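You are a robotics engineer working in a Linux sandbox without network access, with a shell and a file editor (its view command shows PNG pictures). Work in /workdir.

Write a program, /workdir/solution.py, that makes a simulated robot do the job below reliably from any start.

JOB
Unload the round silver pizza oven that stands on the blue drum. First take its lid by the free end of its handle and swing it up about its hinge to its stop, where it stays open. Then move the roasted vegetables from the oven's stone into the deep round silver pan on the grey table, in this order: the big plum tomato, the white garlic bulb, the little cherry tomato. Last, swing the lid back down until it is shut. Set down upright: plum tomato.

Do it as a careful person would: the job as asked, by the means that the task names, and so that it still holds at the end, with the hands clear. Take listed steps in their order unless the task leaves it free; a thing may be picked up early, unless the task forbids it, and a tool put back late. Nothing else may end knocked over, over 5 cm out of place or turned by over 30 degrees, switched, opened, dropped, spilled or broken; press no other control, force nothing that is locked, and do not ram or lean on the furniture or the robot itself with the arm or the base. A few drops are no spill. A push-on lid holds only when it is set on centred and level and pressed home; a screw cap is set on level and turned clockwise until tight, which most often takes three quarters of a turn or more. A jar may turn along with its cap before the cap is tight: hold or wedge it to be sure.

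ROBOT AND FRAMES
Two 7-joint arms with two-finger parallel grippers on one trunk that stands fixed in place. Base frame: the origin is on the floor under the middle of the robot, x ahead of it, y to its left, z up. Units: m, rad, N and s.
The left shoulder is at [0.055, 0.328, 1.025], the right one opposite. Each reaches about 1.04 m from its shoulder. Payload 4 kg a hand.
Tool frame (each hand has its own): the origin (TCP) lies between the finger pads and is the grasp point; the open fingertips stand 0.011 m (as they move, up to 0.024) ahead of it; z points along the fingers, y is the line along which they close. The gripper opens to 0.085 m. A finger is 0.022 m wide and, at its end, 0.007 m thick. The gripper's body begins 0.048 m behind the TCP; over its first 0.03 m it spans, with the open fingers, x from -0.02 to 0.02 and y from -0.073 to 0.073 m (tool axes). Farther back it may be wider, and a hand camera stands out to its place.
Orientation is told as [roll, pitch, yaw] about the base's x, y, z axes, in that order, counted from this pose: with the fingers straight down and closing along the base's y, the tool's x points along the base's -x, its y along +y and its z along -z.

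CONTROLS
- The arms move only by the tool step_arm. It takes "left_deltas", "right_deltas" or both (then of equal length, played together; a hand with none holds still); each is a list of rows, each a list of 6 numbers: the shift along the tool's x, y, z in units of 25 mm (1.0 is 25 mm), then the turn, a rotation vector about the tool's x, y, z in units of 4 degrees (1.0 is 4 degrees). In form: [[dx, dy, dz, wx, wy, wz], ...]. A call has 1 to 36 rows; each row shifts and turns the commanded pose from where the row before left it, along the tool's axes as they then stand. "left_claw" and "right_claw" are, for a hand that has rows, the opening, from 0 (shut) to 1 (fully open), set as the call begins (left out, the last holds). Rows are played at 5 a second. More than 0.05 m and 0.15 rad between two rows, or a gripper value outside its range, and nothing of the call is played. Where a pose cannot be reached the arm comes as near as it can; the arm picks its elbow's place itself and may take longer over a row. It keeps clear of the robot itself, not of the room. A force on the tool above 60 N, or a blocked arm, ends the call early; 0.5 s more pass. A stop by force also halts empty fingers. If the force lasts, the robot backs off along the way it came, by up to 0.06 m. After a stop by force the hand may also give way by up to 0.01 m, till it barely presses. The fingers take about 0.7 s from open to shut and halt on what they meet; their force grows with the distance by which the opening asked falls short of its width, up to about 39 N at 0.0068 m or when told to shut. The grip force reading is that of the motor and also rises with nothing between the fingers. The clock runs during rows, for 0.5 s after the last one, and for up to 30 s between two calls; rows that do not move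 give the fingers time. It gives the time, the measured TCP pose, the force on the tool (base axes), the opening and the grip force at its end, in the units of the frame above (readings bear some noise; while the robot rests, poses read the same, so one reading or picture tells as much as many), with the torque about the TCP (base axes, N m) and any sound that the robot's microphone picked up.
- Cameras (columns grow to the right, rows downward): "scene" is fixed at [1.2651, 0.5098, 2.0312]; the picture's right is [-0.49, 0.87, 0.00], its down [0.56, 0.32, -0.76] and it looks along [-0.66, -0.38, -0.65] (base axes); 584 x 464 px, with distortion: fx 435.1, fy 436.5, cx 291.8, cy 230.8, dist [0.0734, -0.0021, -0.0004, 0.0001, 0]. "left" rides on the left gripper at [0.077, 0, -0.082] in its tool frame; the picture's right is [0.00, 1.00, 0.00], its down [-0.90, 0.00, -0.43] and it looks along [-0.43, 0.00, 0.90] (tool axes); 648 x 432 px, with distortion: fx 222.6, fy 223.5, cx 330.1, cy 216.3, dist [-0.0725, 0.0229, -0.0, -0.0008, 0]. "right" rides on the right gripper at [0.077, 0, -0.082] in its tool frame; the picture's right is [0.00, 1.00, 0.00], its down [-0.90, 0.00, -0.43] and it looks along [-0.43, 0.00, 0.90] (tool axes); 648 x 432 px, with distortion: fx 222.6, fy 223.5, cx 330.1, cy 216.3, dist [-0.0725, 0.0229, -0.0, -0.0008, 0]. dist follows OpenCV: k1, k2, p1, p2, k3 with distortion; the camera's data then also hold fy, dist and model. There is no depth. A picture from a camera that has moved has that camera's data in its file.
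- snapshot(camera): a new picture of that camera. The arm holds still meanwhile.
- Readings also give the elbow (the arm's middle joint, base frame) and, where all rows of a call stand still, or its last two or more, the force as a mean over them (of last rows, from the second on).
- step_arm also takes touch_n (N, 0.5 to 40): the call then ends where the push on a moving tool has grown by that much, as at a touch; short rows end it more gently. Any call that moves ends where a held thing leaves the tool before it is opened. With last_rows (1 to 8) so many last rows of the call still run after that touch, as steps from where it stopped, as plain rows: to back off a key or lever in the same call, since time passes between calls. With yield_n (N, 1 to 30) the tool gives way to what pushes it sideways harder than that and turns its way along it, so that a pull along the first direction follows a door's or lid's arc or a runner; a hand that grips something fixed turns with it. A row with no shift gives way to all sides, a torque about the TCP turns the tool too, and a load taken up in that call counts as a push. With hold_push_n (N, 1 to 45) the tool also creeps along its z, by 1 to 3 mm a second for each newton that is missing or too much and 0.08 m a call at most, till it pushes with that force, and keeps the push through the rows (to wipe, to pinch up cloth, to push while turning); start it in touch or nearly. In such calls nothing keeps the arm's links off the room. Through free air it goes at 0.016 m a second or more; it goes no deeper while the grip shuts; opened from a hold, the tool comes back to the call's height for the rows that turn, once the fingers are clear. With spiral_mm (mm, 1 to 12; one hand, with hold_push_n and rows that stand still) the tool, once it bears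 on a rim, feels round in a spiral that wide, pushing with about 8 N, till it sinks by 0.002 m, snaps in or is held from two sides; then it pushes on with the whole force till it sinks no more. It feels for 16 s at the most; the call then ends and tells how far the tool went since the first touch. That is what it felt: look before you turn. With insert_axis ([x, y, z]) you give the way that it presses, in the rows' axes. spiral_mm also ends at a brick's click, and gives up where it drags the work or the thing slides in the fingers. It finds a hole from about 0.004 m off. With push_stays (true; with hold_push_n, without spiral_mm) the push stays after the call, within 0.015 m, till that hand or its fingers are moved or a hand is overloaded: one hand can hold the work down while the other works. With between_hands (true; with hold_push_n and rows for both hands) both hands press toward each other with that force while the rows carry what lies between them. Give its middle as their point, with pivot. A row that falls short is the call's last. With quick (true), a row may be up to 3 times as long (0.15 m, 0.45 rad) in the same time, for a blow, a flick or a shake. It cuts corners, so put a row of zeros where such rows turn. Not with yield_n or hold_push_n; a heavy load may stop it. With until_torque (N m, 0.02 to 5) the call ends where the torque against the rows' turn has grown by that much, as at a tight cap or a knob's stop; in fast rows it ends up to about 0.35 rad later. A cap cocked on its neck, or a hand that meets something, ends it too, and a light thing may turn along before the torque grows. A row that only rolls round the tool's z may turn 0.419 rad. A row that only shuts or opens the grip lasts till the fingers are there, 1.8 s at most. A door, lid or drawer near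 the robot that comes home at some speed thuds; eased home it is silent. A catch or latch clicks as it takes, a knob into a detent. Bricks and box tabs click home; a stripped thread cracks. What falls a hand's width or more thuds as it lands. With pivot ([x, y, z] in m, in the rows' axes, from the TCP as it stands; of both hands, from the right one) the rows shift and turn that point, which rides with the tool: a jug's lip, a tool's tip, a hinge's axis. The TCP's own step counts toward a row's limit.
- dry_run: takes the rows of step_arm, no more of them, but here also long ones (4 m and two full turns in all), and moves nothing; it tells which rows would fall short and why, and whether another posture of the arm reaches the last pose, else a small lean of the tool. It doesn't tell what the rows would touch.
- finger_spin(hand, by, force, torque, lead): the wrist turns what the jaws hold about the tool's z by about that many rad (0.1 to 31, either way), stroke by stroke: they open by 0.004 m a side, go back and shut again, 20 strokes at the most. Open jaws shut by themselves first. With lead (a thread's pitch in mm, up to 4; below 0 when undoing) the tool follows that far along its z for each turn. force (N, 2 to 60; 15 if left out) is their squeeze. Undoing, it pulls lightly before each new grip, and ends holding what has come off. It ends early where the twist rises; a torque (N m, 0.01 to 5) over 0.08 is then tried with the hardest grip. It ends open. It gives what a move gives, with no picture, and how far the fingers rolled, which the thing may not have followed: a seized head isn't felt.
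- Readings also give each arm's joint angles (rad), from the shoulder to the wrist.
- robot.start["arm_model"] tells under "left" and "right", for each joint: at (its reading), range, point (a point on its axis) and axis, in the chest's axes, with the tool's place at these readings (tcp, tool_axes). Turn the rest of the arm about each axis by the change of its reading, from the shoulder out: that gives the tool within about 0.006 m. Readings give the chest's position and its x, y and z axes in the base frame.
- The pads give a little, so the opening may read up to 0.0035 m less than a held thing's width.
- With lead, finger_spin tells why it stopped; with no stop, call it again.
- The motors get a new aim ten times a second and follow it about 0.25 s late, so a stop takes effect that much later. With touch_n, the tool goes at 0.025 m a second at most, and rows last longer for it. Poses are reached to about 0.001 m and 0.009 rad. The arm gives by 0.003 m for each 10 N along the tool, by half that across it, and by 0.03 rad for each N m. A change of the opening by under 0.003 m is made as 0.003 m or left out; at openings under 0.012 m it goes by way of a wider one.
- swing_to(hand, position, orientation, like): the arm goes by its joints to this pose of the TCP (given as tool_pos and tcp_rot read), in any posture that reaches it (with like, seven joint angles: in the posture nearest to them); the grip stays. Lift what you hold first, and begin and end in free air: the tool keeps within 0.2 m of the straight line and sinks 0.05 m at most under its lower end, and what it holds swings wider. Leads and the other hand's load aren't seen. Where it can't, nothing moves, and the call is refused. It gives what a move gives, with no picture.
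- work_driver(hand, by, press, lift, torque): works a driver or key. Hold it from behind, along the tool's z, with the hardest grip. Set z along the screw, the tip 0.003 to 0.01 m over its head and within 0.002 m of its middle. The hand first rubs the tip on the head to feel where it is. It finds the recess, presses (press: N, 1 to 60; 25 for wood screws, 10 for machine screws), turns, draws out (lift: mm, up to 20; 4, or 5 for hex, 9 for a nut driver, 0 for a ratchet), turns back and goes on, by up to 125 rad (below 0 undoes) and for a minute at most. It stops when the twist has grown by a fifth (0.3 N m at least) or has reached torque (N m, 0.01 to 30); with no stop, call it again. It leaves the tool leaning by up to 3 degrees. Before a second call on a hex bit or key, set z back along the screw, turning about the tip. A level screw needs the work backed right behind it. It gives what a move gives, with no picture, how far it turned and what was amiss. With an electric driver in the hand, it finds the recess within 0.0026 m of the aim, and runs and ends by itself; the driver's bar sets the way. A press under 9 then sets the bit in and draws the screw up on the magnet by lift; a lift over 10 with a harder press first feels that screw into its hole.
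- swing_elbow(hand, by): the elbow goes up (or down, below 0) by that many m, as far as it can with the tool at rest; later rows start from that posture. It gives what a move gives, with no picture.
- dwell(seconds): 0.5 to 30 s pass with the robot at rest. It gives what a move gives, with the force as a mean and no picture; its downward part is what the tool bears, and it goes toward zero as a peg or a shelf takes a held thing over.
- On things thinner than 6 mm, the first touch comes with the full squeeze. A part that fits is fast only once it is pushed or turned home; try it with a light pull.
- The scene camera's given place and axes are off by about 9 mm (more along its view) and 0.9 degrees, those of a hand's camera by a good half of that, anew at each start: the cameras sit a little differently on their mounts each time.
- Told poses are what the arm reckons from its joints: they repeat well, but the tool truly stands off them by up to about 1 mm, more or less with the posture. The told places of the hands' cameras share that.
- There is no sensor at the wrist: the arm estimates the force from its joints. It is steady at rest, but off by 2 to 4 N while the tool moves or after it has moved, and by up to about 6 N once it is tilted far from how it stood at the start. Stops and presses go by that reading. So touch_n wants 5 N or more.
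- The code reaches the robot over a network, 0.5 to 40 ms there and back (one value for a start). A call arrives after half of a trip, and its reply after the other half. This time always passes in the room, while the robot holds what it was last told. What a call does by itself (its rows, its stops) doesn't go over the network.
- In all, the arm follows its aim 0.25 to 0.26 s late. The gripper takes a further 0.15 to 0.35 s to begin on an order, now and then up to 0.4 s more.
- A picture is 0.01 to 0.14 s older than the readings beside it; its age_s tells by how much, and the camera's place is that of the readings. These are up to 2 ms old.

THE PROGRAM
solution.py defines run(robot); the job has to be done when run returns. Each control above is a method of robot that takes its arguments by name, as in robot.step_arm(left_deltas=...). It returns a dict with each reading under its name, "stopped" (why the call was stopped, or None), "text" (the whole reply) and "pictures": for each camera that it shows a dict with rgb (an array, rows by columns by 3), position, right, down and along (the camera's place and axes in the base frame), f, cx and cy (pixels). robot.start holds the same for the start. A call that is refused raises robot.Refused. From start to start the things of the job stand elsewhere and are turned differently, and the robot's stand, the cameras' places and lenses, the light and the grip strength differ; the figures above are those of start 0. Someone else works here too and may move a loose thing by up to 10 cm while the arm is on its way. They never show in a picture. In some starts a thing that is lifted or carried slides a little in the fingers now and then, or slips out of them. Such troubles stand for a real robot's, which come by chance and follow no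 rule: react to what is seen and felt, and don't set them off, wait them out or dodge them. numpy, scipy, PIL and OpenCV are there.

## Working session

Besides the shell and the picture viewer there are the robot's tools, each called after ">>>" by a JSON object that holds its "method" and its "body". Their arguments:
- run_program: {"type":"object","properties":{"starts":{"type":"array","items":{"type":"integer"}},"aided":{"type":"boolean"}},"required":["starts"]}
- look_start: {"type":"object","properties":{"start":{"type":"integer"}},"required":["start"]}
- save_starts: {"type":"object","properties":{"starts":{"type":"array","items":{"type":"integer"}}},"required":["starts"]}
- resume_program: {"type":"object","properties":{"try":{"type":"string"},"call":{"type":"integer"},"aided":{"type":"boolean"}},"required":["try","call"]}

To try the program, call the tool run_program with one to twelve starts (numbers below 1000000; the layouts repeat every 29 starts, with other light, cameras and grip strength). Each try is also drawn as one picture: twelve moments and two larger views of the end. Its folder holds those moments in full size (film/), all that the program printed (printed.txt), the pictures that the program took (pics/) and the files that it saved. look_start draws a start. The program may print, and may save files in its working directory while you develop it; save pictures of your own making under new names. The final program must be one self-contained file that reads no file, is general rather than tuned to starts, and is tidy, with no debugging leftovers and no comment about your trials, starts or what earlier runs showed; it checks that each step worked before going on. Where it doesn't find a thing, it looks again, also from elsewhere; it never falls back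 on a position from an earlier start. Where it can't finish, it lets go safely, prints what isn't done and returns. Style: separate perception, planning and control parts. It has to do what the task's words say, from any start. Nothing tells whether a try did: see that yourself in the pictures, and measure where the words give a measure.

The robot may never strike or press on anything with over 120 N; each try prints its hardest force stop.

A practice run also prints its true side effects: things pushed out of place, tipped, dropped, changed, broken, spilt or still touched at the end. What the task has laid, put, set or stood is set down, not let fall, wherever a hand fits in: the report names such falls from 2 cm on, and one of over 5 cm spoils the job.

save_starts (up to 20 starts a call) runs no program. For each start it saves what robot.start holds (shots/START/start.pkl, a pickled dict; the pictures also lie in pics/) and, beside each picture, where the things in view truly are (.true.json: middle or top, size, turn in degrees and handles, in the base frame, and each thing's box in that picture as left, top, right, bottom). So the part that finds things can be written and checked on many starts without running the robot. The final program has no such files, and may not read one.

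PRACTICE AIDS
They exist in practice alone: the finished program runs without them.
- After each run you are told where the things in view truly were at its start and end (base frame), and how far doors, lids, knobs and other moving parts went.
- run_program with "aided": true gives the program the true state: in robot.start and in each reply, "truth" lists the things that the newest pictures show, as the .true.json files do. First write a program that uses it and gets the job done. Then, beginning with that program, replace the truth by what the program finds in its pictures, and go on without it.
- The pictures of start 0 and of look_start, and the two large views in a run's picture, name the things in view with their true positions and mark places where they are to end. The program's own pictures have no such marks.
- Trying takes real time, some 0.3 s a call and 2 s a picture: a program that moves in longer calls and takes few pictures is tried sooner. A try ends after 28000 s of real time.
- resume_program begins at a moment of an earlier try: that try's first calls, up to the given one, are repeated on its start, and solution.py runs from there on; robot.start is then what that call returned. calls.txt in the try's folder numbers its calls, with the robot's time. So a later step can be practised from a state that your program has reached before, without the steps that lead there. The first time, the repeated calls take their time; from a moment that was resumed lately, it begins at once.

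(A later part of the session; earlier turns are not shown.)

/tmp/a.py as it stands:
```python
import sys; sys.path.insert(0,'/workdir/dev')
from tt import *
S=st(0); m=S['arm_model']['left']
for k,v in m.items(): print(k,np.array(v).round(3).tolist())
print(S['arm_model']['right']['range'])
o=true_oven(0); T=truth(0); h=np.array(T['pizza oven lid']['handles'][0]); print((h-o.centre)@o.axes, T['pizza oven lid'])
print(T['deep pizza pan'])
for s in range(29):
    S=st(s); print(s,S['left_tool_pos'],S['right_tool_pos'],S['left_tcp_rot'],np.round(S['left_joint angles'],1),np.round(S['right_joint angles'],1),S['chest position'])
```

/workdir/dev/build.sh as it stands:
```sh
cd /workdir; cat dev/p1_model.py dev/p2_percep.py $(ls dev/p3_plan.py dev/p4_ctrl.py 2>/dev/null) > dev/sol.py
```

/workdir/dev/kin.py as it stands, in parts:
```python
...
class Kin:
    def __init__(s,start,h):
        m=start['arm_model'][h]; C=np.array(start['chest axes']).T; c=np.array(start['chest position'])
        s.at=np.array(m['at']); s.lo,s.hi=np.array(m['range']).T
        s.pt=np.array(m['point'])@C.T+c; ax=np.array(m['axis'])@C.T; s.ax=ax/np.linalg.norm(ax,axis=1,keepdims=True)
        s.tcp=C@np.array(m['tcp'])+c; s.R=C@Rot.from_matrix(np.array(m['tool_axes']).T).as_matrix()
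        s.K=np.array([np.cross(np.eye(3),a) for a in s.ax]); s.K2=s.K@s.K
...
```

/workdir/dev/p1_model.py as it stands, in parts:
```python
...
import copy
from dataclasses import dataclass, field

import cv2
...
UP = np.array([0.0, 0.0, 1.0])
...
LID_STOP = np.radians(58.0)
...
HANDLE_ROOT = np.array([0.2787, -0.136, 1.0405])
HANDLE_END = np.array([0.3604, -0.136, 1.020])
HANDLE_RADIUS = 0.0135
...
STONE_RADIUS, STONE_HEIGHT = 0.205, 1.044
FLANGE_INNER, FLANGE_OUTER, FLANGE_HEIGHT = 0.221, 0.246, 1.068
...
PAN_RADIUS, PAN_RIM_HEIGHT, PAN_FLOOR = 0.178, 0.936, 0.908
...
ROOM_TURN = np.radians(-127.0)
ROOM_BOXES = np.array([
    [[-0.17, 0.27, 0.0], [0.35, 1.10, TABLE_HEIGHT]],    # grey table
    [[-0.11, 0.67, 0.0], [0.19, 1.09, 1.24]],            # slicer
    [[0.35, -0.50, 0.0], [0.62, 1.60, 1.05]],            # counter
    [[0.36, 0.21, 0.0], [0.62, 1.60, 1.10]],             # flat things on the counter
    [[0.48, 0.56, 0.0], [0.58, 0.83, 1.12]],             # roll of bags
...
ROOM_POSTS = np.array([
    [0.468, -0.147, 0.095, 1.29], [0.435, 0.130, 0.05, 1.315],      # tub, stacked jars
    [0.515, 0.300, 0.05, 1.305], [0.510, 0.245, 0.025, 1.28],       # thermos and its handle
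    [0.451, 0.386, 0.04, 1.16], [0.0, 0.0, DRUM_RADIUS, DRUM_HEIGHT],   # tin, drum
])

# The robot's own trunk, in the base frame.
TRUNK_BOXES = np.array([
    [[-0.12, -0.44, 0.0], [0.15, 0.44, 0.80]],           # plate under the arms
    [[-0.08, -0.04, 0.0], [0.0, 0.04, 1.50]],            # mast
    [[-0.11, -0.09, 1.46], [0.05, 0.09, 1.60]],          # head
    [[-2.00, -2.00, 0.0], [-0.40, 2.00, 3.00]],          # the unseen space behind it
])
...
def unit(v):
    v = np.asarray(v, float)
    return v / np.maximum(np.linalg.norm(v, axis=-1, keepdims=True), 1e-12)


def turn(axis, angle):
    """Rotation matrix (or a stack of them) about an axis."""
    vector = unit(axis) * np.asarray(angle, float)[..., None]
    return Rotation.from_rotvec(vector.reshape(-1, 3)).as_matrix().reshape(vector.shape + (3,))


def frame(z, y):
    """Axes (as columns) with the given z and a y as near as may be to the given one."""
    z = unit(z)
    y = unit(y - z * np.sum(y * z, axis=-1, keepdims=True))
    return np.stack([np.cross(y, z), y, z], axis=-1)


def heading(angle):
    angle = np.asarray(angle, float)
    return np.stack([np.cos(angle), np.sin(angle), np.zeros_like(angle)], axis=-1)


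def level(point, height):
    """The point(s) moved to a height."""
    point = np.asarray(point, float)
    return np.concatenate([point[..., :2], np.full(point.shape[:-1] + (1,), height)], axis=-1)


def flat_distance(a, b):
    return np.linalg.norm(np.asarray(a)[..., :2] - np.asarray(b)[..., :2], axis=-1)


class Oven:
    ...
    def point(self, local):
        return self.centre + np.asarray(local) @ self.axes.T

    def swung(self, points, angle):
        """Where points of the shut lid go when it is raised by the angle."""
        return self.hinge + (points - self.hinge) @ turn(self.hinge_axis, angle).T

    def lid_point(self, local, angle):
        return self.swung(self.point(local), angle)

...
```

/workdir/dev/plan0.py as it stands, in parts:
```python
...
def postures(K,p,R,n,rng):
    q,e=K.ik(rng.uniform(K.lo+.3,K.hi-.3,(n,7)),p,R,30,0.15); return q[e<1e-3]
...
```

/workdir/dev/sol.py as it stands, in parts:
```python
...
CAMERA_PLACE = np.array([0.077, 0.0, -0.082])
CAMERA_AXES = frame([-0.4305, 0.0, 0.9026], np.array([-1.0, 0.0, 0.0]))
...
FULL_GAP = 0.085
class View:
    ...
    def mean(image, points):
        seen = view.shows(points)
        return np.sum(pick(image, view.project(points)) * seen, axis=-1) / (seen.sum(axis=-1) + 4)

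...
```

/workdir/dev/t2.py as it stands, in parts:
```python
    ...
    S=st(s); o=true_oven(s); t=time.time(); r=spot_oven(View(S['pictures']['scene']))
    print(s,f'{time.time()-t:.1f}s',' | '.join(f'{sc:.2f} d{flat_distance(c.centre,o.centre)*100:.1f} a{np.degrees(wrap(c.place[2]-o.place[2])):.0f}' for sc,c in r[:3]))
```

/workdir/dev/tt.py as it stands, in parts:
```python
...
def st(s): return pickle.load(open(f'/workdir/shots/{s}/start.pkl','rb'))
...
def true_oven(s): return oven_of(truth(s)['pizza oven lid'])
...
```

```bash
cd /workdir; sed -i 's/print(k,np.array(v).round(3).tolist())/print(k,v)/' /tmp/a.py; python3 /tmp/a.py | tail -38
```

```text
range [[-3.05433, 3.05433], [-2.19911, 2.19911], [-3.05433, 3.05433], [0.03491, 2.53073], [-3.05433, 3.05433], [-2.04204, 2.04204], [-3.05433, 3.05433]]
point [[0.06, 0.33, -0.1284], [0.0548, 0.3285, 0.0], [0.0639, 0.2757, 0.2036], [0.0815, 0.2191, 0.4055], [0.2758, 0.2946, 0.4107], [0.3734, 0.3357, 0.4142], [0.3735, 0.3355, 0.2468]]
axis [[0.0, 0.0, -1.0], [-0.9585, -0.2851, 0.0], [0.072, -0.242, 0.9676], [-0.3846, 0.8883, 0.2508], [0.9205, 0.3893, 0.0327], [-0.3895, 0.921, -0.0004], [0.0003, -0.0003, -1.0]]
slides [False, False, False, False, False, False, False]
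tcp [0.3735, 0.3355, 0.1047]
tool_axes [[-1.0, 0.0003, -0.0003], [0.0003, 1.0, -0.0003], [0.0003, -0.0003, -1.0]]
[[-3.05433, 3.05433], [-2.19911, 2.19911], [-3.05433, 3.05433], [0.03491, 2.53073], [-3.05433, 3.05433], [-2.04204, 2.04204], [-3.05433, 3.05433]]
[ 0.32  -0.136  1.03 ] {'name': 'pizza oven lid', 'centre': [0.665, -0.239, 1.183], 'handles': [[0.583, 0.089, 1.03]], 'moves': 'turns', 'axis': [0.8, 0.6, 0.0], 'pivot': [0.829, -0.463, 1.073], 'now': -0.0, 'shut_open': [0.0, 58.0], 'box': [64, 196, 297, 360]}
{'name': 'deep pizza pan', 'centre': [0.672, 0.21, 0.92], 'size': [0.36, 0.351, 0.031], 'yaw': -145.0, 'tilt': 0, 'foot_top_z': [0.905, 0.936], 'box': [238, 322, 369, 446]}
0 [0.3735, 0.3354, 1.1294] [0.3744, -0.3355, 1.1291] [0.0, 0.0, 0.0] [-1.9 -0.3 -1.5  1.6 -0.3  1.6 -2.7] [-1.9 -0.4 -1.3  1.6 -0.4  1.7 -2.6] [-0.0002, -0.0001, 1.0249]
1 [0.3742, 0.3353, 1.13] [0.4725, -0.4859, 1.1295] [0.0, -0.002, -0.002] [-1.9 -0.3 -1.5  1.6 -0.3  1.6 -2.7] [ 0.2  0.4  0.9  1.2 -0.3  1.7 -2.5] [-0.0, -0.0, 1.0249]
2 [0.3732, 0.3353, 1.1295] [0.3736, -0.3355, 1.1291] [-0.002, 0.002, 0.0] [-1.9 -0.3 -1.5  1.6 -0.3  1.6 -2.7] [-1.9 -0.4 -1.3  1.6 -0.4  1.7 -2.6] [-0.0002, 0.0001, 1.0247]
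3 [0.4723, 0.486, 1.1301] [0.4989, -0.3352, 1.1298] [0.0, -0.002, 0.0] [-0.8  0.4 -0.7  1.2 -2.9 -1.6  0.1] [ 0.6  0.4  0.9  1.3 -0.3  1.6 -2.9] [0.0001, 0.0, 1.0249]
4 [0.3735, 0.3354, 1.1293] [0.4728, -0.4861, 1.1299] [0.0, 0.0, 0.0] [-1.9 -0.3 -1.5  1.6 -0.3  1.6 -2.7] [ 0.2  0.4  0.9  1.2 -0.3  1.7 -2.5] [-0.0001, 0.0, 1.0249]
5 [0.3736, 0.3353, 1.1296] [0.3735, -0.3355, 1.1293] [0.0, 0.0, 0.0] [-1.9 -0.3 -1.5  1.6 -0.3  1.6 -2.7] [-1.9 -0.4 -1.3  1.6 -0.4  1.7 -2.6] [0.0001, 0.0001, 1.0247]
6 [0.3738, 0.3345, 1.1288] [0.3741, -0.335, 1.1294] [0.002, 0.0, -0.002] [-1.9 -0.3 -1.5  1.6 -0.3  1.6 -2.7] [-1.9 -0.4 -1.3  1.6 -0.4  1.7 -2.6] [0.0002, 0.0001, 1.0249]
7 [0.3741, 0.3357, 1.1299] [0.3536, -0.4432, 1.1295] [0.0, -0.002, 0.002] [-1.9 -0.3 -1.5  1.6 -0.3  1.6 -2.7] [-0.3  0.   0.1  1.6 -0.   1.6 -2.8] [-0.0001, 0.0, 1.0248]
8 [0.3735, 0.3354, 1.1293] [0.3738, -0.3353, 1.1294] [0.0, 0.0, 0.0] [-1.9 -0.3 -1.5  1.6 -0.3  1.6 -2.7] [-1.9 -0.4 -1.3  1.6 -0.4  1.7 -2.6] [-0.0, -0.0, 1.0249]
9 [0.3745, 0.3352, 1.1296] [0.3735, -0.3354, 1.1291] [0.0, -0.003, 0.0] [ 1.9 -0.6  1.2  1.6  0.5  1.7  2.4] [ 2.  -0.7  1.   1.6  0.7  1.9  2.2] [0.0, -0.0, 1.0247]
10 [0.3734, 0.3353, 1.1289] [0.3741, -0.335, 1.1294] [-0.002, 0.0, 0.0] [-1.9 -0.3 -1.5  1.6 -0.3  1.6 -2.7] [-1.9 -0.4 -1.3  1.6 -0.4  1.7 -2.6] [-0.0001, -0.0002, 1.0248]
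11 [0.3733, 0.3358, 1.1292] [0.4732, -0.4858, 1.1297] [0.002, 0.001, -0.002] [-1.9 -0.3 -1.5  1.6 -0.3  1.6 -2.7] [ 0.2  0.4  0.9  1.2 -0.3  1.6 -2.5] [0.0001, -0.0001, 1.0247]
12 [0.3734, 0.3359, 1.1295] [0.3742, -0.3348, 1.1291] [0.0, 0.0, 0.0] [-1.9 -0.3 -1.5  1.6 -0.3  1.6 -2.7] [-1.9 -0.4 -1.3  1.6 -0.4  1.7 -2.6] [0.0001, 0.0, 1.0246]
13 [0.3734, 0.3357, 1.1293] [0.3737, -0.3353, 1.1296] [0.0, 0.0, 0.0] [-1.9 -0.3 -1.5  1.6 -0.3  1.6 -2.7] [-1.9 -0.4 -1.3  1.6 -0.4  1.7 -2.6] [0.0002, 0.0, 1.0248]
14 [0.3734, 0.3356, 1.1296] [0.3746, -0.3358, 1.1296] [0.0, 0.0, 0.0] [-1.9 -0.3 -1.5  1.6 -0.3  1.6 -2.7] [-1.9 -0.4 -1.3  1.6 -0.4  1.7 -2.6] [0.0001, 0.0001, 1.0247]
15 [0.3728, 0.335, 1.1288] [0.3545, -0.4431, 1.1292] [-0.002, 0.002, 0.002] [-1.9 -0.3 -1.5  1.6 -0.3  1.6 -2.7] [-0.3  0.   0.1  1.6  0.   1.6 -2.8] [-0.0, 0.0, 1.0247]
16 [0.3731, 0.3349, 1.1288] [0.374, -0.3354, 1.1292] [-0.001, 0.0, -0.002] [-1.9 -0.3 -1.5  1.6 -0.3  1.6 -2.7] [-1.9 -0.4 -1.3  1.6 -0.4  1.7 -2.6] [0.0001, -0.0, 1.0246]
17 [0.3735, 0.3355, 1.1292] [0.3742, -0.3353, 1.1296] [0.0, 0.0, 0.0] [-1.9 -0.3 -1.5  1.6 -0.3  1.6 -2.7] [-1.9 -0.4 -1.3  1.6 -0.4  1.7 -2.6] [0.0, -0.0, 1.0247]
18 [0.3735, 0.3359, 1.1291] [0.3737, -0.3354, 1.1294] [0.0, 0.0, 0.002] [-1.9 -0.3 -1.5  1.6 -0.3  1.6 -2.7] [-1.9 -0.4 -1.3  1.6 -0.4  1.7 -2.6] [0.0002, -0.0002, 1.0248]
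19 [0.3744, 0.3352, 1.1294] [0.3546, -0.4428, 1.1293] [-0.005, -0.003, 0.003] [-1.9 -0.3 -1.5  1.6 -0.3  1.6 -2.7] [-0.3  0.   0.1  1.6  0.   1.6 -2.8] [0.0001, -0.0001, 1.0248]
20 [0.3737, 0.3353, 1.1297] [0.3741, -0.3348, 1.1295] [0.0, 0.0, 0.0] [-1.9 -0.3 -1.5  1.6 -0.3  1.6 -2.7] [-1.9 -0.4 -1.3  1.6 -0.4  1.7 -2.6] [0.0002, -0.0, 1.0247]
21 [0.3737, 0.3355, 1.1296] [0.3741, -0.3351, 1.1295] [0.0, 0.0, 0.002] [-1.9 -0.3 -1.5  1.6 -0.3  1.6 -2.7] [-1.9 -0.4 -1.3  1.6 -0.4  1.7 -2.6] [-0.0, 0.0, 1.0248]
22 [0.3734, 0.3355, 1.1293] [0.3738, -0.3348, 1.1295] [0.0, 0.0, 0.0] [-1.9 -0.3 -1.5  1.6 -0.3  1.6 -2.7] [-1.9 -0.4 -1.3  1.6 -0.4  1.7 -2.6] [-0.0001, -0.0002, 1.0248]
23 [0.3737, 0.3356, 1.1291] [0.4725, -0.4861, 1.1298] [0.004, 0.0, 0.0] [-1.9 -0.3 -1.5  1.6 -0.3  1.6 -2.7] [ 0.2  0.4  0.9  1.2 -0.3  1.7 -2.5] [0.0001, -0.0, 1.0249]
24 [0.3736, 0.3355, 1.1294] [0.3739, -0.3351, 1.1293] [0.0, 0.0, 0.0] [-1.9 -0.3 -1.5  1.6 -0.3  1.6 -2.7] [-1.9 -0.4 -1.3  1.6 -0.4  1.7 -2.6] [-0.0001, -0.0, 1.0247]
25 [0.374, 0.3345, 1.1295] [0.3738, -0.3354, 1.1291] [0.0, -0.002, -0.002] [-1.9 -0.3 -1.5  1.6 -0.3  1.6 -2.7] [-1.9 -0.4 -1.3  1.6 -0.4  1.7 -2.6] [-0.0001, 0.0001, 1.0249]
26 [0.3733, 0.3356, 1.13] [0.0723, -0.6749, 1.2295] [0.0, 0.001, -0.003] [-1.1  0.6 -1.9  1.6  0.5  1.7  2.4] [-0.9  0.1  0.7  1.2 -0.1  1.9 -1.5] [-0.0, 0.0, 1.0246]
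27 [0.3734, 0.3349, 1.1295] [0.374, -0.3361, 1.1298] [0.0, 0.0, -0.004] [-1.9 -0.3 -1.5  1.6 -0.3  1.6 -2.7] [-1.9 -0.4 -1.3  1.6 -0.4  1.7 -2.6] [0.0001, 0.0001, 1.0249]
28 [0.3734, 0.3356, 1.1291] [0.3547, -0.4429, 1.1296] [0.0, 0.0, 0.002] [-1.9 -0.3 -1.5  1.6 -0.3  1.6 -2.7] [-0.3  0.   0.1  1.6  0.   1.5 -2.8] [0.0, 0.0001, 1.0247]
```

```bash
cd /workdir; cat > dev/p3_plan.py <<'E'


# ======================================================================================
# Planning
# ======================================================================================

# Spheres that cover the hand (x, y, z and radius in the tool frame) and one open finger.
HAND_SPHERES = np.array([
    [0, 0, -0.260, 0.055], [0, 0, -0.210, 0.044], [0, 0, -0.160, 0.044], [0, 0, -0.110, 0.046],
    [0.082, 0, -0.098, 0.028], [0.066, 0.025, -0.152, 0.030], [0.066, -0.025, -0.152, 0.030],
    [-0.04, 0, -0.100, 0.030], [0, 0.044, -0.066, 0.028], [0, -0.044, -0.066, 0.028]])
FINGER_SPHERES = np.array([[0, 0.055, -0.028, 0.018], [0, 0.047, -0.001, 0.012]])
LINK_RADII = np.array([0.06, 0.05, 0.06, 0.07, 0.06, 0.055, 0.045, 0.05, 0.06])
RADII = np.concatenate([LINK_RADII, HAND_SPHERES[:, 3], FINGER_SPHERES[:, 3], FINGER_SPHERES[:, 3]])
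AMPLE = np.repeat([0.05, 0.03, 0.012], [len(LINK_RADII), len(HAND_SPHERES), 2 * len(FINGER_SPHERES)])
ON_HAND = slice(len(LINK_RADII), None)
WRIST_BACK, WRIST_REACH = 0.31, 0.733
LID_SECTION = np.array([[0.258, 1.08], [0.245, 1.19], [0.20, 1.212], [0.0, 1.212]])

HANDLE_GRIP = HANDLE_END + 0.028 * unit(HANDLE_ROOT - HANDLE_END)
HANDLE_GAP = 0.066          # opening with which the fingers come to the handle
STAND_OFF = 0.085           # length of the straight last part of an approach
CARRY_RISE = 0.07           # how far over the stone a vegetable is carried
TIP_CLEARANCE = 0.004       # fingertips over the ground when they close on a vegetable
LEAST_EASE = 0.2


def rotation_between(start, end):
    """Rotation vectors, in the base's axes, that turn one set of axes into the other."""
    turned = end @ np.swapaxes(start, -1, -2)
    sine = 0.5 * (turned[..., [2, 0, 1], [1, 2, 0]] - turned[..., [1, 2, 0], [2, 0, 1]])
    cosine = 0.5 * (np.trace(turned, axis1=-2, axis2=-1) - 1)
    return unit(sine) * np.arctan2(np.linalg.norm(sine, axis=-1), cosine)[..., None]


def glide(start, end, step, angle):
    """The poses after `start` on the straight way to `end`; a pose is (position, axes)."""
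    shift, spin = end[0] - start[0], rotation_between(start[1], end[1])
    angles = np.linalg.norm(spin, axis=-1)
    count = int(max(np.linalg.norm(shift, axis=-1).max() / step, angles.max() / angle)) + 1
    return [(start[0] + share * shift, turn(spin, share * angles) @ start[1])
            for share in np.arange(1, count + 1) / count]


def backed(pose, distance):
    """The pose drawn back along the fingers."""
    return pose[0] - distance * pose[1][..., 2], pose[1]


def tip_length(gap):
    """How far the fingertips stand ahead of the tool's origin."""
    return 0.011 + 0.013 * np.sqrt(max(1 - gap / FULL_GAP, 0.0))


def hand_centres(position, axes, gap):
    finger = FINGER_SPHERES[:, :3] + [0.0, (gap - FULL_GAP) / 2, tip_length(gap) - tip_length(FULL_GAP)]
    local = np.concatenate([HAND_SPHERES[:, :3], finger, finger * [1, -1, 1]])
    return position[..., None, :] + local @ np.swapaxes(axes, -1, -2)


class Arm:
    """The kinematics of one arm; every method takes a stack of postures."""

    def __init__(self, start, side):
        model = start["arm_model"][side]
        chest, chest_axes = np.array(start["chest position"]), np.array(start["chest axes"])
        self.side = side
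        self.known_joints = np.array(model["at"])
        self.low, self.high = np.array(model["range"]).T
        self.pivots = chest + np.array(model["point"]) @ chest_axes
        self.spindles = unit(np.array(model["axis"]) @ chest_axes)
        self.tool = chest + np.array(model["tcp"]) @ chest_axes
        self.tool_axes = Rotation.from_matrix((np.array(model["tool_axes"]) @ chest_axes).T).as_matrix()
        self.shoulder = self.pivots[1]
        self.crosses = np.array([np.cross(np.eye(3), spindle) for spindle in self.spindles])

    def forward(self, joints):
        """The tool's position and axes, and each joint's pivot and axis."""
        change = (joints - self.known_joints)[..., None, None]
        turns = np.eye(3) + np.sin(change) * self.crosses + (1 - np.cos(change)) * (self.crosses @ self.crosses)
        axes, shift, pivots, spindles = np.eye(3)[None], np.zeros((len(joints), 3)), [], []
        for index, (pivot, spindle) in enumerate(zip(self.pivots, self.spindles)):
            pivots.append(axes @ pivot + shift)
            axes = axes @ turns[:, index]
            spindles.append(axes @ spindle)
            shift = pivots[-1] - axes @ pivot
        return axes @ self.tool + shift, axes @ self.tool_axes, np.stack(pivots, 1), np.stack(spindles, 1)

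    def solve(self, joints, pose, rounds, slack=0.0):
        """Go towards a pose with the least joint motion, as the robot does.

        Returns the joints, the remaining miss and how far they are from a singular posture.
        """
        for _ in range(rounds + 1):
            reached = joints
            position, axes, pivots, spindles = self.forward(joints)
            moves = np.concatenate([np.cross(spindles, position[:, None] - pivots), 0.3 * spindles], axis=2)
            miss = np.concatenate([pose[0] - position, 0.3 * rotation_between(axes, pose[1])], axis=1)
            gram = np.swapaxes(moves, 1, 2) @ moves
            step = (moves @ np.linalg.solve(gram + 2e-5 * np.eye(6), miss[..., None]))[..., 0]
            step /= np.maximum(2 * np.abs(step).max(axis=1, keepdims=True), 1.0)
            joints = np.clip(joints + step, self.low + slack, self.high - slack)
        return reached, np.linalg.norm(miss, axis=1), np.sqrt(np.abs(np.linalg.eigvalsh(gram)[:, 0]))

    def slack(self, joints):
        return np.minimum(joints - self.low, self.high - joints).min(axis=-1)

    def centres(self, joints, gap):
        """The centres of the spheres that cover the arm and its hand."""
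        position, axes, pivots, _ = self.forward(joints)
        upper = np.linspace(pivots[:, 1], pivots[:, 3], 5, axis=1)[:, 1:]
        fore = np.linspace(pivots[:, 3], pivots[:, 5], 6, axis=1)[:, 1:]
        return np.concatenate([upper, fore, hand_centres(position, axes, gap)], axis=1)


def outside(*excesses):
    """Signed distance to a shape, from how far a point exceeds it in each direction."""
    return np.sqrt(sum(np.maximum(e, 0) ** 2 for e in excesses)) + np.minimum(reduce(np.maximum, excesses), 0)


def box_distance(points, low, high):
    return outside(*(np.maximum(low[i] - points[..., i], points[..., i] - high[i]) for i in range(3)))


def segment_distance(points, start, end):
    way = end - start
    share = np.clip(np.sum((points - start) * way, axis=-1) / np.sum(way * way, axis=-1), 0.0, 1.0)
    return np.linalg.norm(points - start - share[..., None] * way, axis=-1)


@dataclass
class World:
    """What is known of the things; `doubt` is how far the oven may be off its place."""
    oven: Oven
    doubt: float = 0.0
    lid_angle: float = 0.0
    pan: np.ndarray = None
    vegetables: dict = field(default_factory=dict)

    def room_axes(self):
        return turn(UP, self.oven.place[2] + ROOM_TURN)

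    def in_room(self, points):
        return (points - self.oven.centre) @ self.room_axes()

    def table_middle(self):
        return self.oven.centre + self.room_axes() @ PAN_ZONE.mean(axis=0) * [1, 1, 0] + PAN_RIM_HEIGHT * UP

    def distance(self, points):
        """How far the points are from everything but the robot."""
        room, height = self.in_room(points), points[..., 2]
        distances = [box_distance(room, *box) for box in ROOM_BOXES]
        distances += [outside(flat_distance(room, post) - post[2], height - post[3]) for post in ROOM_POSTS]
        out = flat_distance(points, self.oven.centre)
        distances += [outside(out - FLANGE_OUTER - 0.01, height - STONE_HEIGHT),
                      outside(FLANGE_INNER - out, out - FLANGE_OUTER, height - FLANGE_HEIGHT)]
        shut = (self.oven.swung(points, -self.lid_angle) - self.oven.centre) @ self.oven.axes
        section = np.stack([np.hypot(shut[..., 0], shut[..., 1]), shut[..., 2]], axis=-1)
        distances += [segment_distance(section, a, b) - 0.011 for a, b in zip(LID_SECTION, LID_SECTION[1:])]
        distances.append(segment_distance(shut, 1.8 * HANDLE_ROOT - 0.8 * HANDLE_END, HANDLE_END) - HANDLE_RADIUS)
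        if self.pan is None:
            distances.append(box_distance(room, *PAN_ZONE))
        else:
            out = flat_distance(points, self.pan)
            distances += [outside(out - PAN_RADIUS, height - PAN_FLOOR),
                          outside(np.abs(out - PAN_RADIUS) - 0.008, height - PAN_RIM_HEIGHT)]
        distances += [np.linalg.norm(points - foot - kind.height / 2 * UP, axis=-1) - kind.radius - 0.004
                      for kind, foot in self.vegetables.items()]
        return reduce(np.minimum, distances) - self.doubt

    def without(self, kind):
        return replace(self, vegetables={k: foot for k, foot in self.vegetables.items() if k is not kind})

    def in_sight(self, eyes, target):
        """Whether nothing stands between each eye and the target."""
        sure = replace(self, doubt=0.0, pan=self.table_middle(), vegetables={})
        return sure.distance(np.linspace(eyes, target, 16)[:-3]).min(axis=0) > 0.0


@dataclass
class Stage:
    """One key pose of a motion, for each of its alternatives, with the opening and the world there."""
    pose: tuple
    gap: float
    world: World


@dataclass
class Plan:
    """A motion of one arm: the posture to begin in and the tool's key poses."""
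    side: str
    joints: np.ndarray
    poses: list
    cost: float
    ease: float


class Planner:
    """Finds motions for one arm. `idle` holds the sphere centres of the other arm, if it counts."""

    def __init__(self, arm, joints, idle, random):
        self.arm, self.joints, self.idle, self.random = arm, joints, idle, random

    # ---- judging postures ----

    def clearances(self, centres, world):
        """The free space round each sphere; the last ones are those of the hand."""
        distances = [world.distance(centres)] + [box_distance(centres, *box) for box in TRUNK_BOXES]
        distances.append(segment_distance(centres, self.arm.pivots[0] * [1, -1, 1], self.arm.shoulder * [1, -1, 1])
                         - 0.07)
        if self.idle is not None:
            squares = np.sum(centres ** 2, -1)[..., None] - 2 * centres @ self.idle.T + np.sum(self.idle ** 2, -1)
            distances.append((np.sqrt(np.abs(squares)) - RADII[:len(self.idle)]).min(axis=-1) - 0.01)
        return reduce(np.minimum, distances) - RADII[-centres.shape[-2]:]

    def arm_clearances(self, joints, gap, world):
        centres = self.arm.centres(joints, gap)
        clear = self.clearances(centres, world)
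        for start, end in ((level(self.arm.pivots[0], 0.8), self.arm.shoulder), (self.arm.shoulder, centres[:, 2:3])):
            own = segment_distance(centres[:, ON_HAND], start, end) - RADII[ON_HAND] - 0.06
            clear[:, ON_HAND] = np.minimum(clear[:, ON_HAND], own)
        return clear

    def ease(self, joints, miss, agility, stage):
        """From 0 to 1: how far postures are from collisions, joint limits and singularities."""
        room = (self.arm_clearances(joints, stage.gap, stage.world) / AMPLE).min(axis=1)
        ease = reduce(np.minimum, [room, (self.arm.slack(joints) - 0.11) / 0.25, (agility - 0.008) / 0.05, 1.0])
        return np.where(miss < 0.002, ease, -1.0)

    # ---- motions of the tool ----

    def promising(self, stages, costs, count):
        """The best alternatives, judged by the hand alone."""
        ease = np.ones(len(costs))
        for stage in stages:
            wrist = np.linalg.norm(backed(stage.pose, WRIST_BACK)[0] - self.arm.shoulder, axis=1)
            ease = np.minimum(ease, LEAST_EASE + (WRIST_REACH - wrist) / 0.04)
        for stage in stages:
            left = np.flatnonzero(ease > LEAST_EASE)
            centres = hand_centres(stage.pose[0][left], stage.pose[1][left], stage.gap)
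            ease[left] = np.minimum(ease[left], (self.clearances(centres, stage.world) / AMPLE[ON_HAND]).min(axis=1))
        left = np.flatnonzero(ease > LEAST_EASE)
        return left[np.argsort(costs[left] - 2 * np.sqrt(ease[left]) + 0.6 * self.random.random(len(left)))[:count]]

    def choose(self, stages, costs, from_here=False, count=250, seeds=6):
        """Plans for the alternatives that the arm can follow, the best first.

        With `from_here` the first stage is where the tool stands now; else any posture may begin.
        """
        chosen = self.promising(stages[1:] if from_here else stages, costs, count)
        if not len(chosen):
            return []
        joints = np.tile(self.joints, (len(chosen), 1))
        if not from_here:
            others = self.random.uniform(self.arm.low + 0.4, self.arm.high - 0.4, (len(chosen) * seeds, 7))
            near = self.joints + self.random.normal(0.0, 0.6, joints.shape)
            joints, chosen = np.concatenate([joints, near, others]), np.tile(chosen, seeds + 2)

        def pose_of(stage):
            return stage.pose[0][chosen], stage.pose[1][chosen]

        joints, miss, agility = self.arm.solve(joints, pose_of(stages[0]), 2 if from_here else 25,
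                                               0.0 if from_here else 0.3)
        ease = np.ones(len(chosen)) if from_here else self.ease(joints, miss, agility, stages[0])
        first = joints
        for before, stage in zip(stages, stages[1:]):
            left = ease > LEAST_EASE
            if not left.any():
                return []
            chosen, joints, first, ease = chosen[left], joints[left], first[left], ease[left]
            for pose in glide(pose_of(before), pose_of(stage), 0.055, 0.16):
                joints, miss, agility = self.arm.solve(joints, pose, 2)
                ease = np.minimum(ease, self.ease(joints, miss, agility, stage))
        travel = np.abs(first - self.joints) @ [1.0, 1.0, 0.7, 0.7, 0.5, 0.5, 0.3]
        total = costs[chosen] + 2 * (1 - np.sqrt(np.maximum(ease, 0.0))) + 0.04 * travel
        return [Plan(self.arm.side, first[i], [(s.pose[0][chosen[i]], s.pose[1][chosen[i]]) for s in stages],
                     total[i], ease[i]) for i in np.argsort(total)[:40] if ease[i] > LEAST_EASE]

    def look(self, world, target, distances, rises, facing=None, count=1500):
        """Poses from which the hand's camera sees the target, at best from the side `facing`."""
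        rise, around = self.random.uniform(*rises, count), self.random.uniform(-np.pi, np.pi, count)
        towards_eye = heading(around) * np.cos(rise)[:, None] + np.outer(np.sin(rise), UP)
        eyes = target + towards_eye * self.random.uniform(*distances, count)[:, None]
        camera = turn(towards_eye, self.random.uniform(-np.pi, np.pi, count)) @ frame(-towards_eye, -UP)
        axes = camera @ turn([1, 0, 0], -0.15) @ CAMERA_AXES.T
        costs = 10.0 * ~world.in_sight(eyes, target)
        if facing is not None:
            costs += 1 - heading(around) @ facing
        stage = Stage((eyes - axes @ CAMERA_PLACE, axes), FULL_GAP, replace(world, doubt=world.doubt + 0.02))
        return [plan for plan in self.choose([stage], costs, count=150) if plan.cost < 10]

    def rest(self, world, count=600):
        """Poses near the shoulder, away from the oven, the lid's sweep and the pan."""
        outward = np.sign(self.arm.shoulder[1])
        positions = self.arm.shoulder + self.random.uniform([-0.2, -0.1, 0.1], [0.3, 0.35, 0.45], (count, 3)) * [
            1, outward, 1]
        axes = frame(-UP + self.random.normal(0.0, 0.25, (count, 3)), heading(self.random.uniform(0, 7, count)))
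        plans = self.choose([Stage((positions, axes), FULL_GAP, replace(world, doubt=world.doubt + 0.04))],
                            -3.0 * np.minimum(self.aloofness(hand_centres(positions, axes, FULL_GAP), world), 0.5))
        for plan in plans:
            plan.cost -= 3.0 * min(self.aloofness(self.arm.centres(plan.joints[None], FULL_GAP), world)[0], 0.5)
        return sorted(plans, key=lambda plan: plan.cost)

    def aloofness(self, centres, world):
        """How far spheres keep from the space in which the other arm may have to work."""
        other = self.arm.shoulder * [1, -1, 1]
        places = [world.oven.centre, world.oven.point(HANDLE_END), world.table_middle()]
        return reduce(np.minimum, [segment_distance(level(centres, 0.0), level(other, 0.0), level(place, 0.0))
                                   for place in places]).min(axis=-1)

    def back_off(self, world, pose, gap, length=0.07):
        """The straight move that best leads the arm out of a tight place, or None."""
        ways = unit(np.concatenate([[UP, -pose[1][:, 2]], self.random.normal(size=(80, 3))]))
        joints = np.tile(self.joints, (len(ways), 1))
        start = self.arm_clearances(joints[:1], gap, world)
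        worst = np.zeros(len(ways))
        for distance in np.linspace(0.0, length, 5)[1:]:
            joints, miss, _ = self.arm.solve(joints, (pose[0] + distance * ways, pose[1]), 3, 0.1)
            clear = self.arm_clearances(joints, gap, world)
            worst = np.minimum(worst, (clear - np.minimum(start, 0.02)).min(axis=1) - miss)
        gain = np.minimum(clear.min(axis=1), 0.07) - start.min() + 10 * worst + 0.01 * ways[:, 2]
        return (pose[0] + length * ways[np.argmax(gain)], pose[1]) if gain.max() > 0 else None

    def swing_lid(self, world, end, grip=None, count=4000):
        """Approach the handle, swing the lid to the angle `end` and draw back.

        The fingers close across the handle; it may turn between the pads where the arm can't
        follow it otherwise. `grip` fixes the tool's axes at the start.
        """
        oven, start = world.oven, world.lid_angle
        along = oven.axes @ unit(HANDLE_END - HANDLE_ROOT)
        roll, pitch = self.random.uniform(-np.pi, np.pi, count), self.random.uniform(-1.5, 1.5, count)
        slips = self.random.uniform(-1.1, 1.1, (2, count)) * (self.random.random((2, count)) < [[0.4], [0.6]])
        angles = np.linspace(start, end, int(abs(end - start) / np.radians(6.0)) + 2)
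        stages, under = [], 0.0
        for angle, share in zip(angles, np.linspace(0.0, 1.0, len(angles))):
            closing = turn(along, roll + share * slips[0]) @ oven.hinge_axis
            fingers = turn(closing, pitch + share * slips[1]) @ -along
            pose = (np.tile(oven.lid_point(HANDLE_GRIP, angle), (count, 1)),
                    turn(oven.hinge_axis, angle) @ frame(fingers, closing))
            stages.append(Stage(pose, HANDLE_GAP, replace(world, lid_angle=angle, pan=None, vegetables={})))
            under += np.abs(closing[:, 2]) / len(angles)
        costs = 0.5 * np.abs(slips).sum(axis=0) + 0.5 * (1 - under) + 5 * (np.abs(pitch + slips[1]) > 1.55)
        return self.choose([replace(stages[0], pose=backed(stages[0].pose, STAND_OFF)), *stages,
                            replace(stages[-1], pose=backed(stages[-1].pose, STAND_OFF))], costs)

    # ---- motions of the joints ----

    def route(self, world, goal, gap):
        """Postures that lead to the goal by straight moves of the joints, or None."""
        ends = np.array([self.joints, goal])
        at_ends = self.arm_clearances(ends, gap, world).min(axis=1)

        def free(a, b):
            joints = np.linspace(a, b, int(np.abs(a - b).max() / 0.04) + 2)
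            needed = (at_ends - 0.004 + 0.05 * np.abs(joints[:, None] - ends).max(axis=2)).min(axis=1)
            return np.all(self.arm_clearances(joints, gap, world).min(axis=1) > np.minimum(needed, 0.04))

        if free(*ends):
            return list(ends)
        trees = [[[end]] for end in ends]
        for attempt in range(1500):
            grown, other = trees[attempt % 2], trees[1 - attempt % 2]
            aim = np.clip(ends[0] + self.random.random() * (ends[1] - ends[0])
                          + self.random.normal(0.0, self.random.choice([0.5, 1.0, 2.0]), 7),
                          self.arm.low + 0.2, self.arm.high - 0.2)
            branch = min(grown, key=lambda way: np.linalg.norm(way[-1] - aim))
            bud = branch[-1] + unit(aim - branch[-1]) * min(self.random.uniform(0.2, 1.0),
                                                            np.linalg.norm(aim - branch[-1]))
            if not free(branch[-1], bud):
                continue
            grown.append(branch + [bud])
            facing = min(other, key=lambda way: np.linalg.norm(way[-1] - bud))
            if free(facing[-1], bud):
                return shortened((grown[-1] + facing[::-1])[::1 if attempt % 2 == 0 else -1], free)
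        return None


def shortened(way, free):
    """The way without the postures that can be left out."""
    kept, index = [way[0]], 0
    while index < len(way) - 1:
        index = next(i for i in range(len(way) - 1, index, -1) if i == index + 1 or free(way[index], way[i]))
        kept.append(way[index])
    return kept
E
python3 - <<'E'
s=open('/workdir/dev/p1_model.py').read()
s=s.replace("from dataclasses import dataclass, field\n","from dataclasses import dataclass, field, replace\nfrom functools import reduce\n")
s=s.replace("""
# The robot's own trunk""","""PAN_ZONE = np.array([[-0.30, 0.21, 0.0], [0.33, 0.73, 0.965]])      # holds the pan and its load

# The robot's own trunk""")
open('/workdir/dev/p1_model.py','w').write(s)
E
cat > dev/t3.py <<'E'
from tt import *
rng=np.random.default_rng(0)
for s in [int(a) for a in sys.argv[1:]]:
    S=st(s); o=true_oven(s); W=World(o); arms={h:Arm(S,h) for h in ('left','right')}
    for h,a in arms.items():
        P=Planner(a,a.known_joints,None,rng)
        t=time.time(); r=P.rest(W); print(s,h,'rest',f'{time.time()-t:.1f}s',r and (round(r[0].cost,2),r[0].poses[0][0],r[0].joints))
        for a0,a1 in ((0,LID_STOP),):
            t=time.time(); r=P.swing_lid(replace(W,lid_angle=a0),a1)
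            print('   lid',f'{time.time()-t:.1f}s',len(r),[(round(p.cost,2),round(p.ease,2)) for p in r[:3]])
            if r:
                p=r[0]; sl=rotation_between(turn(o.hinge_axis,a1-a0)@p.poses[1][1],p.poses[-2][1])
                print('      z',p.poses[1][1][:,2]@o.axes,'y',p.poses[1][1][:,1]@o.axes,'slip',np.degrees(np.linalg.norm(sl)).round(),p.joints)
E
sh dev/build.sh; python3 dev/t3.py 0 1 7 3 9 26
```

```text
0 left rest 0.2s (np.float64(-2.9), array([0.227, 0.612, 1.174]), array([-2.356,  0.854, -1.969,  1.459,  0.284,  1.633, -2.179]))
   lid 0.0s 0 []
0 right rest 0.2s (np.float64(-2.74), array([ 0.098, -0.501,  1.174]), array([-0.716, -0.478,  0.519,  1.758, -0.01 ,  1.697,  0.059]))
   lid 0.0s 0 []
1 left rest 0.2s (np.float64(-2.86), array([0.137, 0.678, 1.152]), array([-2.504,  0.743, -2.16 ,  1.613,  0.786,  1.688, -2.162]))
   lid 0.0s 0 []
1 right rest 0.2s (np.float64(-2.88), array([ 0.131, -0.463,  1.172]), array([-0.132, -0.803,  0.282,  1.895,  0.238,  1.609, -1.756]))
   lid 0.0s 0 []
7 left rest 0.2s (np.float64(-2.93), array([0.349, 0.639, 1.125]), array([-1.808,  0.483, -1.361,  1.379,  0.306,  1.486, -1.45 ]))
   lid 0.0s 0 []
7 right rest 0.2s (np.float64(-2.79), array([ 0.13 , -0.521,  1.132]), array([-0.091, -0.596,  0.819,  1.845,  0.11 ,  1.581, -0.723]))
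   lid 0.1s 0 []
3 left rest 0.2s (np.float64(-2.26), array([0.146, 0.311, 1.155]), array([-0.383, -0.78 , -0.218,  1.912, -0.052,  1.711,  2.732]))
   lid 0.0s 0 []
3 right rest 0.2s (np.float64(-2.91), array([ 0.253, -0.597,  1.275]), array([ 0.466, -0.441,  0.598,  1.471,  0.646,  1.68 , -0.966]))
   lid 0.0s 0 []
9 left rest 0.2s (np.float64(-2.55), array([-0.126,  0.633,  1.264]), array([-0.501, -0.654,  0.521,  1.677, -2.228, -1.595,  1.049]))
   lid 0.0s 0 []
9 right rest 0.2s (np.float64(-2.91), array([ 0.059, -0.253,  1.128]), array([ 2.009, -0.863,  0.298,  2.033, -0.012,  1.641,  2.284]))
   lid 0.0s 0 []
26 left rest 0.2s (np.float64(-2.89), array([0.318, 0.593, 1.273]), array([-1.45 , -0.106, -0.754,  1.293,  0.188,  1.55 ,  0.907]))
   lid 0.0s 0 []
26 right rest 0.2s (np.float64(-1.48), array([-0.061, -0.657,  1.152]), array([-0.998, -0.134,  0.893,  1.619,  0.019,  1.412, -1.293]))
   lid 0.1s 0 []
```

```bash
cd /workdir; cat > /tmp/a.py <<'E'
import sys; sys.path.insert(0,'/workdir/dev')
from tt import *
import sol
rng=np.random.default_rng(0); s=0
S=st(s); o=true_oven(s); W=World(o); a=Arm(S,'left'); P=Planner(a,a.known_joints,None,rng)
def prom(self,stages,costs,count):
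    for stage in stages:
        wrist = np.linalg.norm(backed(stage.pose, WRIST_BACK)[0] - self.arm.shoulder, axis=1)
        c=hand_centres(*stage.pose,stage.gap); cl=self.clearances(c,stage.world)/AMPLE[ON_HAND]
        print((wrist<WRIST_REACH).mean(),(cl.min(1)>.2).mean(),(cl>.2).mean(0))
    return []
Planner.promising=prom
P.swing_lid(W,LID_STOP)
E
python3 /tmp/a.py
```

```text
0.937 0.22125 [0.372 0.383 0.369 0.365 0.419 0.422 0.411 0.431 0.492 0.491 0.599 0.697 0.599 0.689]
0.9825 0.22525 [0.345 0.369 0.381 0.391 0.485 0.466 0.462 0.529 0.592 0.585 0.804 1.    0.802 1.   ]
0.99025 0.58125 [0.61  0.678 0.749 0.846 0.849 0.776 0.77  0.924 1.    1.    1.    1.    1.    1.   ]
0.97725 0.77625 [0.79  0.866 0.944 1.    0.977 0.953 0.951 1.    1.    1.    1.    1.    1.    1.   ]
0.942 0.896 [0.91  0.986 1.    1.    0.987 0.993 0.992 0.999 1.    1.    1.    1.    1.    1.   ]
0.88225 0.97475 [0.989 0.998 0.999 1.    0.987 0.993 0.995 0.999 1.    1.    1.    1.    1.    1.   ]
0.80275 0.981 [0.995 0.998 0.998 0.999 0.986 0.992 0.993 0.998 1.    1.    1.    1.    1.    1.   ]
0.691 0.97975 [0.994 0.996 0.996 0.998 0.984 0.991 0.992 0.997 1.    1.    1.    1.    1.    1.   ]
0.531 0.97575 [0.993 0.993 0.993 0.996 0.981 0.992 0.99  0.995 1.    1.    1.    1.    1.    1.   ]
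0.30875 0.96925 [0.99  0.991 0.991 0.992 0.977 0.991 0.99  0.993 1.    1.    1.    1.    1.    1.   ]
0.17425 0.9615 [0.988 0.989 0.989 0.99  0.973 0.989 0.989 0.989 1.    1.    1.    1.    1.    1.   ]
0.08825 0.9535 [0.985 0.986 0.986 0.987 0.969 0.985 0.986 0.986 1.    1.    1.    1.    1.    1.   ]
0.1265 0.96875 [0.991 0.99  0.988 0.985 0.987 0.992 0.99  0.986 0.991 0.992 0.999 1.    0.999 1.   ]
```

```bash
cd /workdir; cat > /tmp/a.py <<'E'
import sys; sys.path.insert(0,'/workdir/dev')
from tt import *
import sol
rng=np.random.default_rng(0); s=0
S=st(s); o=true_oven(s); W=World(o); a=Arm(S,'right'); P=Planner(a,a.known_joints,None,rng)
old=Planner.promising
def prom(self,stages,costs,count):
    ok=np.ones(len(costs),bool)
    for stage in stages:
        wrist = np.linalg.norm(backed(stage.pose, WRIST_BACK)[0] - self.arm.shoulder, axis=1)
        c=hand_centres(*stage.pose,stage.gap); cl=self.clearances(c,stage.world)/AMPLE[ON_HAND]
        ok&=(wrist<WRIST_REACH)&(cl.min(1)>.2)
        print((wrist<WRIST_REACH).mean(),(cl.min(1)>.2).mean(),ok.sum())
    r=old(self,stages,costs,count); print(len(r)); return r
Planner.promising=prom
oe=Planner.ease
def ease(self,joints,miss,agility,stage):
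    e=oe(self,joints,miss,agility,stage); room=(self.arm_clearances(joints, stage.gap, stage.world) / AMPLE)
    print(len(e),(e>.2).sum(),'miss',(miss<.002).sum(),'room',(room.min(1)>.2).sum(),np.bincount(room.argmin(1)),'ag',np.percentile(agility,[10,50,90])); return e
Planner.ease=ease
P.swing_lid(W,LID_STOP)
E
python3 /tmp/a.py
```

```text
0.35325 0.22125 442
0.42925 0.22525 349
0.42775 0.58125 338
0.40675 0.77625 308
0.3735 0.896 266
0.3335 0.97475 196
0.28975 0.981 137
0.24125 0.97975 78
0.198 0.97575 46
0.15625 0.96925 25
0.1245 0.9615 13
0.092 0.9535 6
0.1055 0.96875 6
6
48 5 miss 28 room 16 [ 0  0  9 22  8  0  0  0  0  0  0  0  1  2  0  0  0  0  3  0  0  2  1] ag [0.039 0.096 0.122]
5 5 miss 5 room 5 [0 0 0 1 0 0 0 0 0 0 0 0 0 2 0 0 0 0 2] ag [0.088 0.105 0.117]
5 5 miss 5 room 5 [0 0 0 0 0 0 0 0 0 0 0 0 0 3 0 0 0 0 2] ag [0.084 0.102 0.114]
5 0 miss 5 room 0 [0 0 0 0 0 0 0 0 0 0 0 0 0 0 0 0 0 0 0 5] ag [0.081 0.098 0.113]
5 5 miss 5 room 5 [0 0 0 1 0 0 0 0 0 0 0 0 0 0 0 0 0 0 1 0 2 0 1] ag [0.077 0.093 0.111]
```

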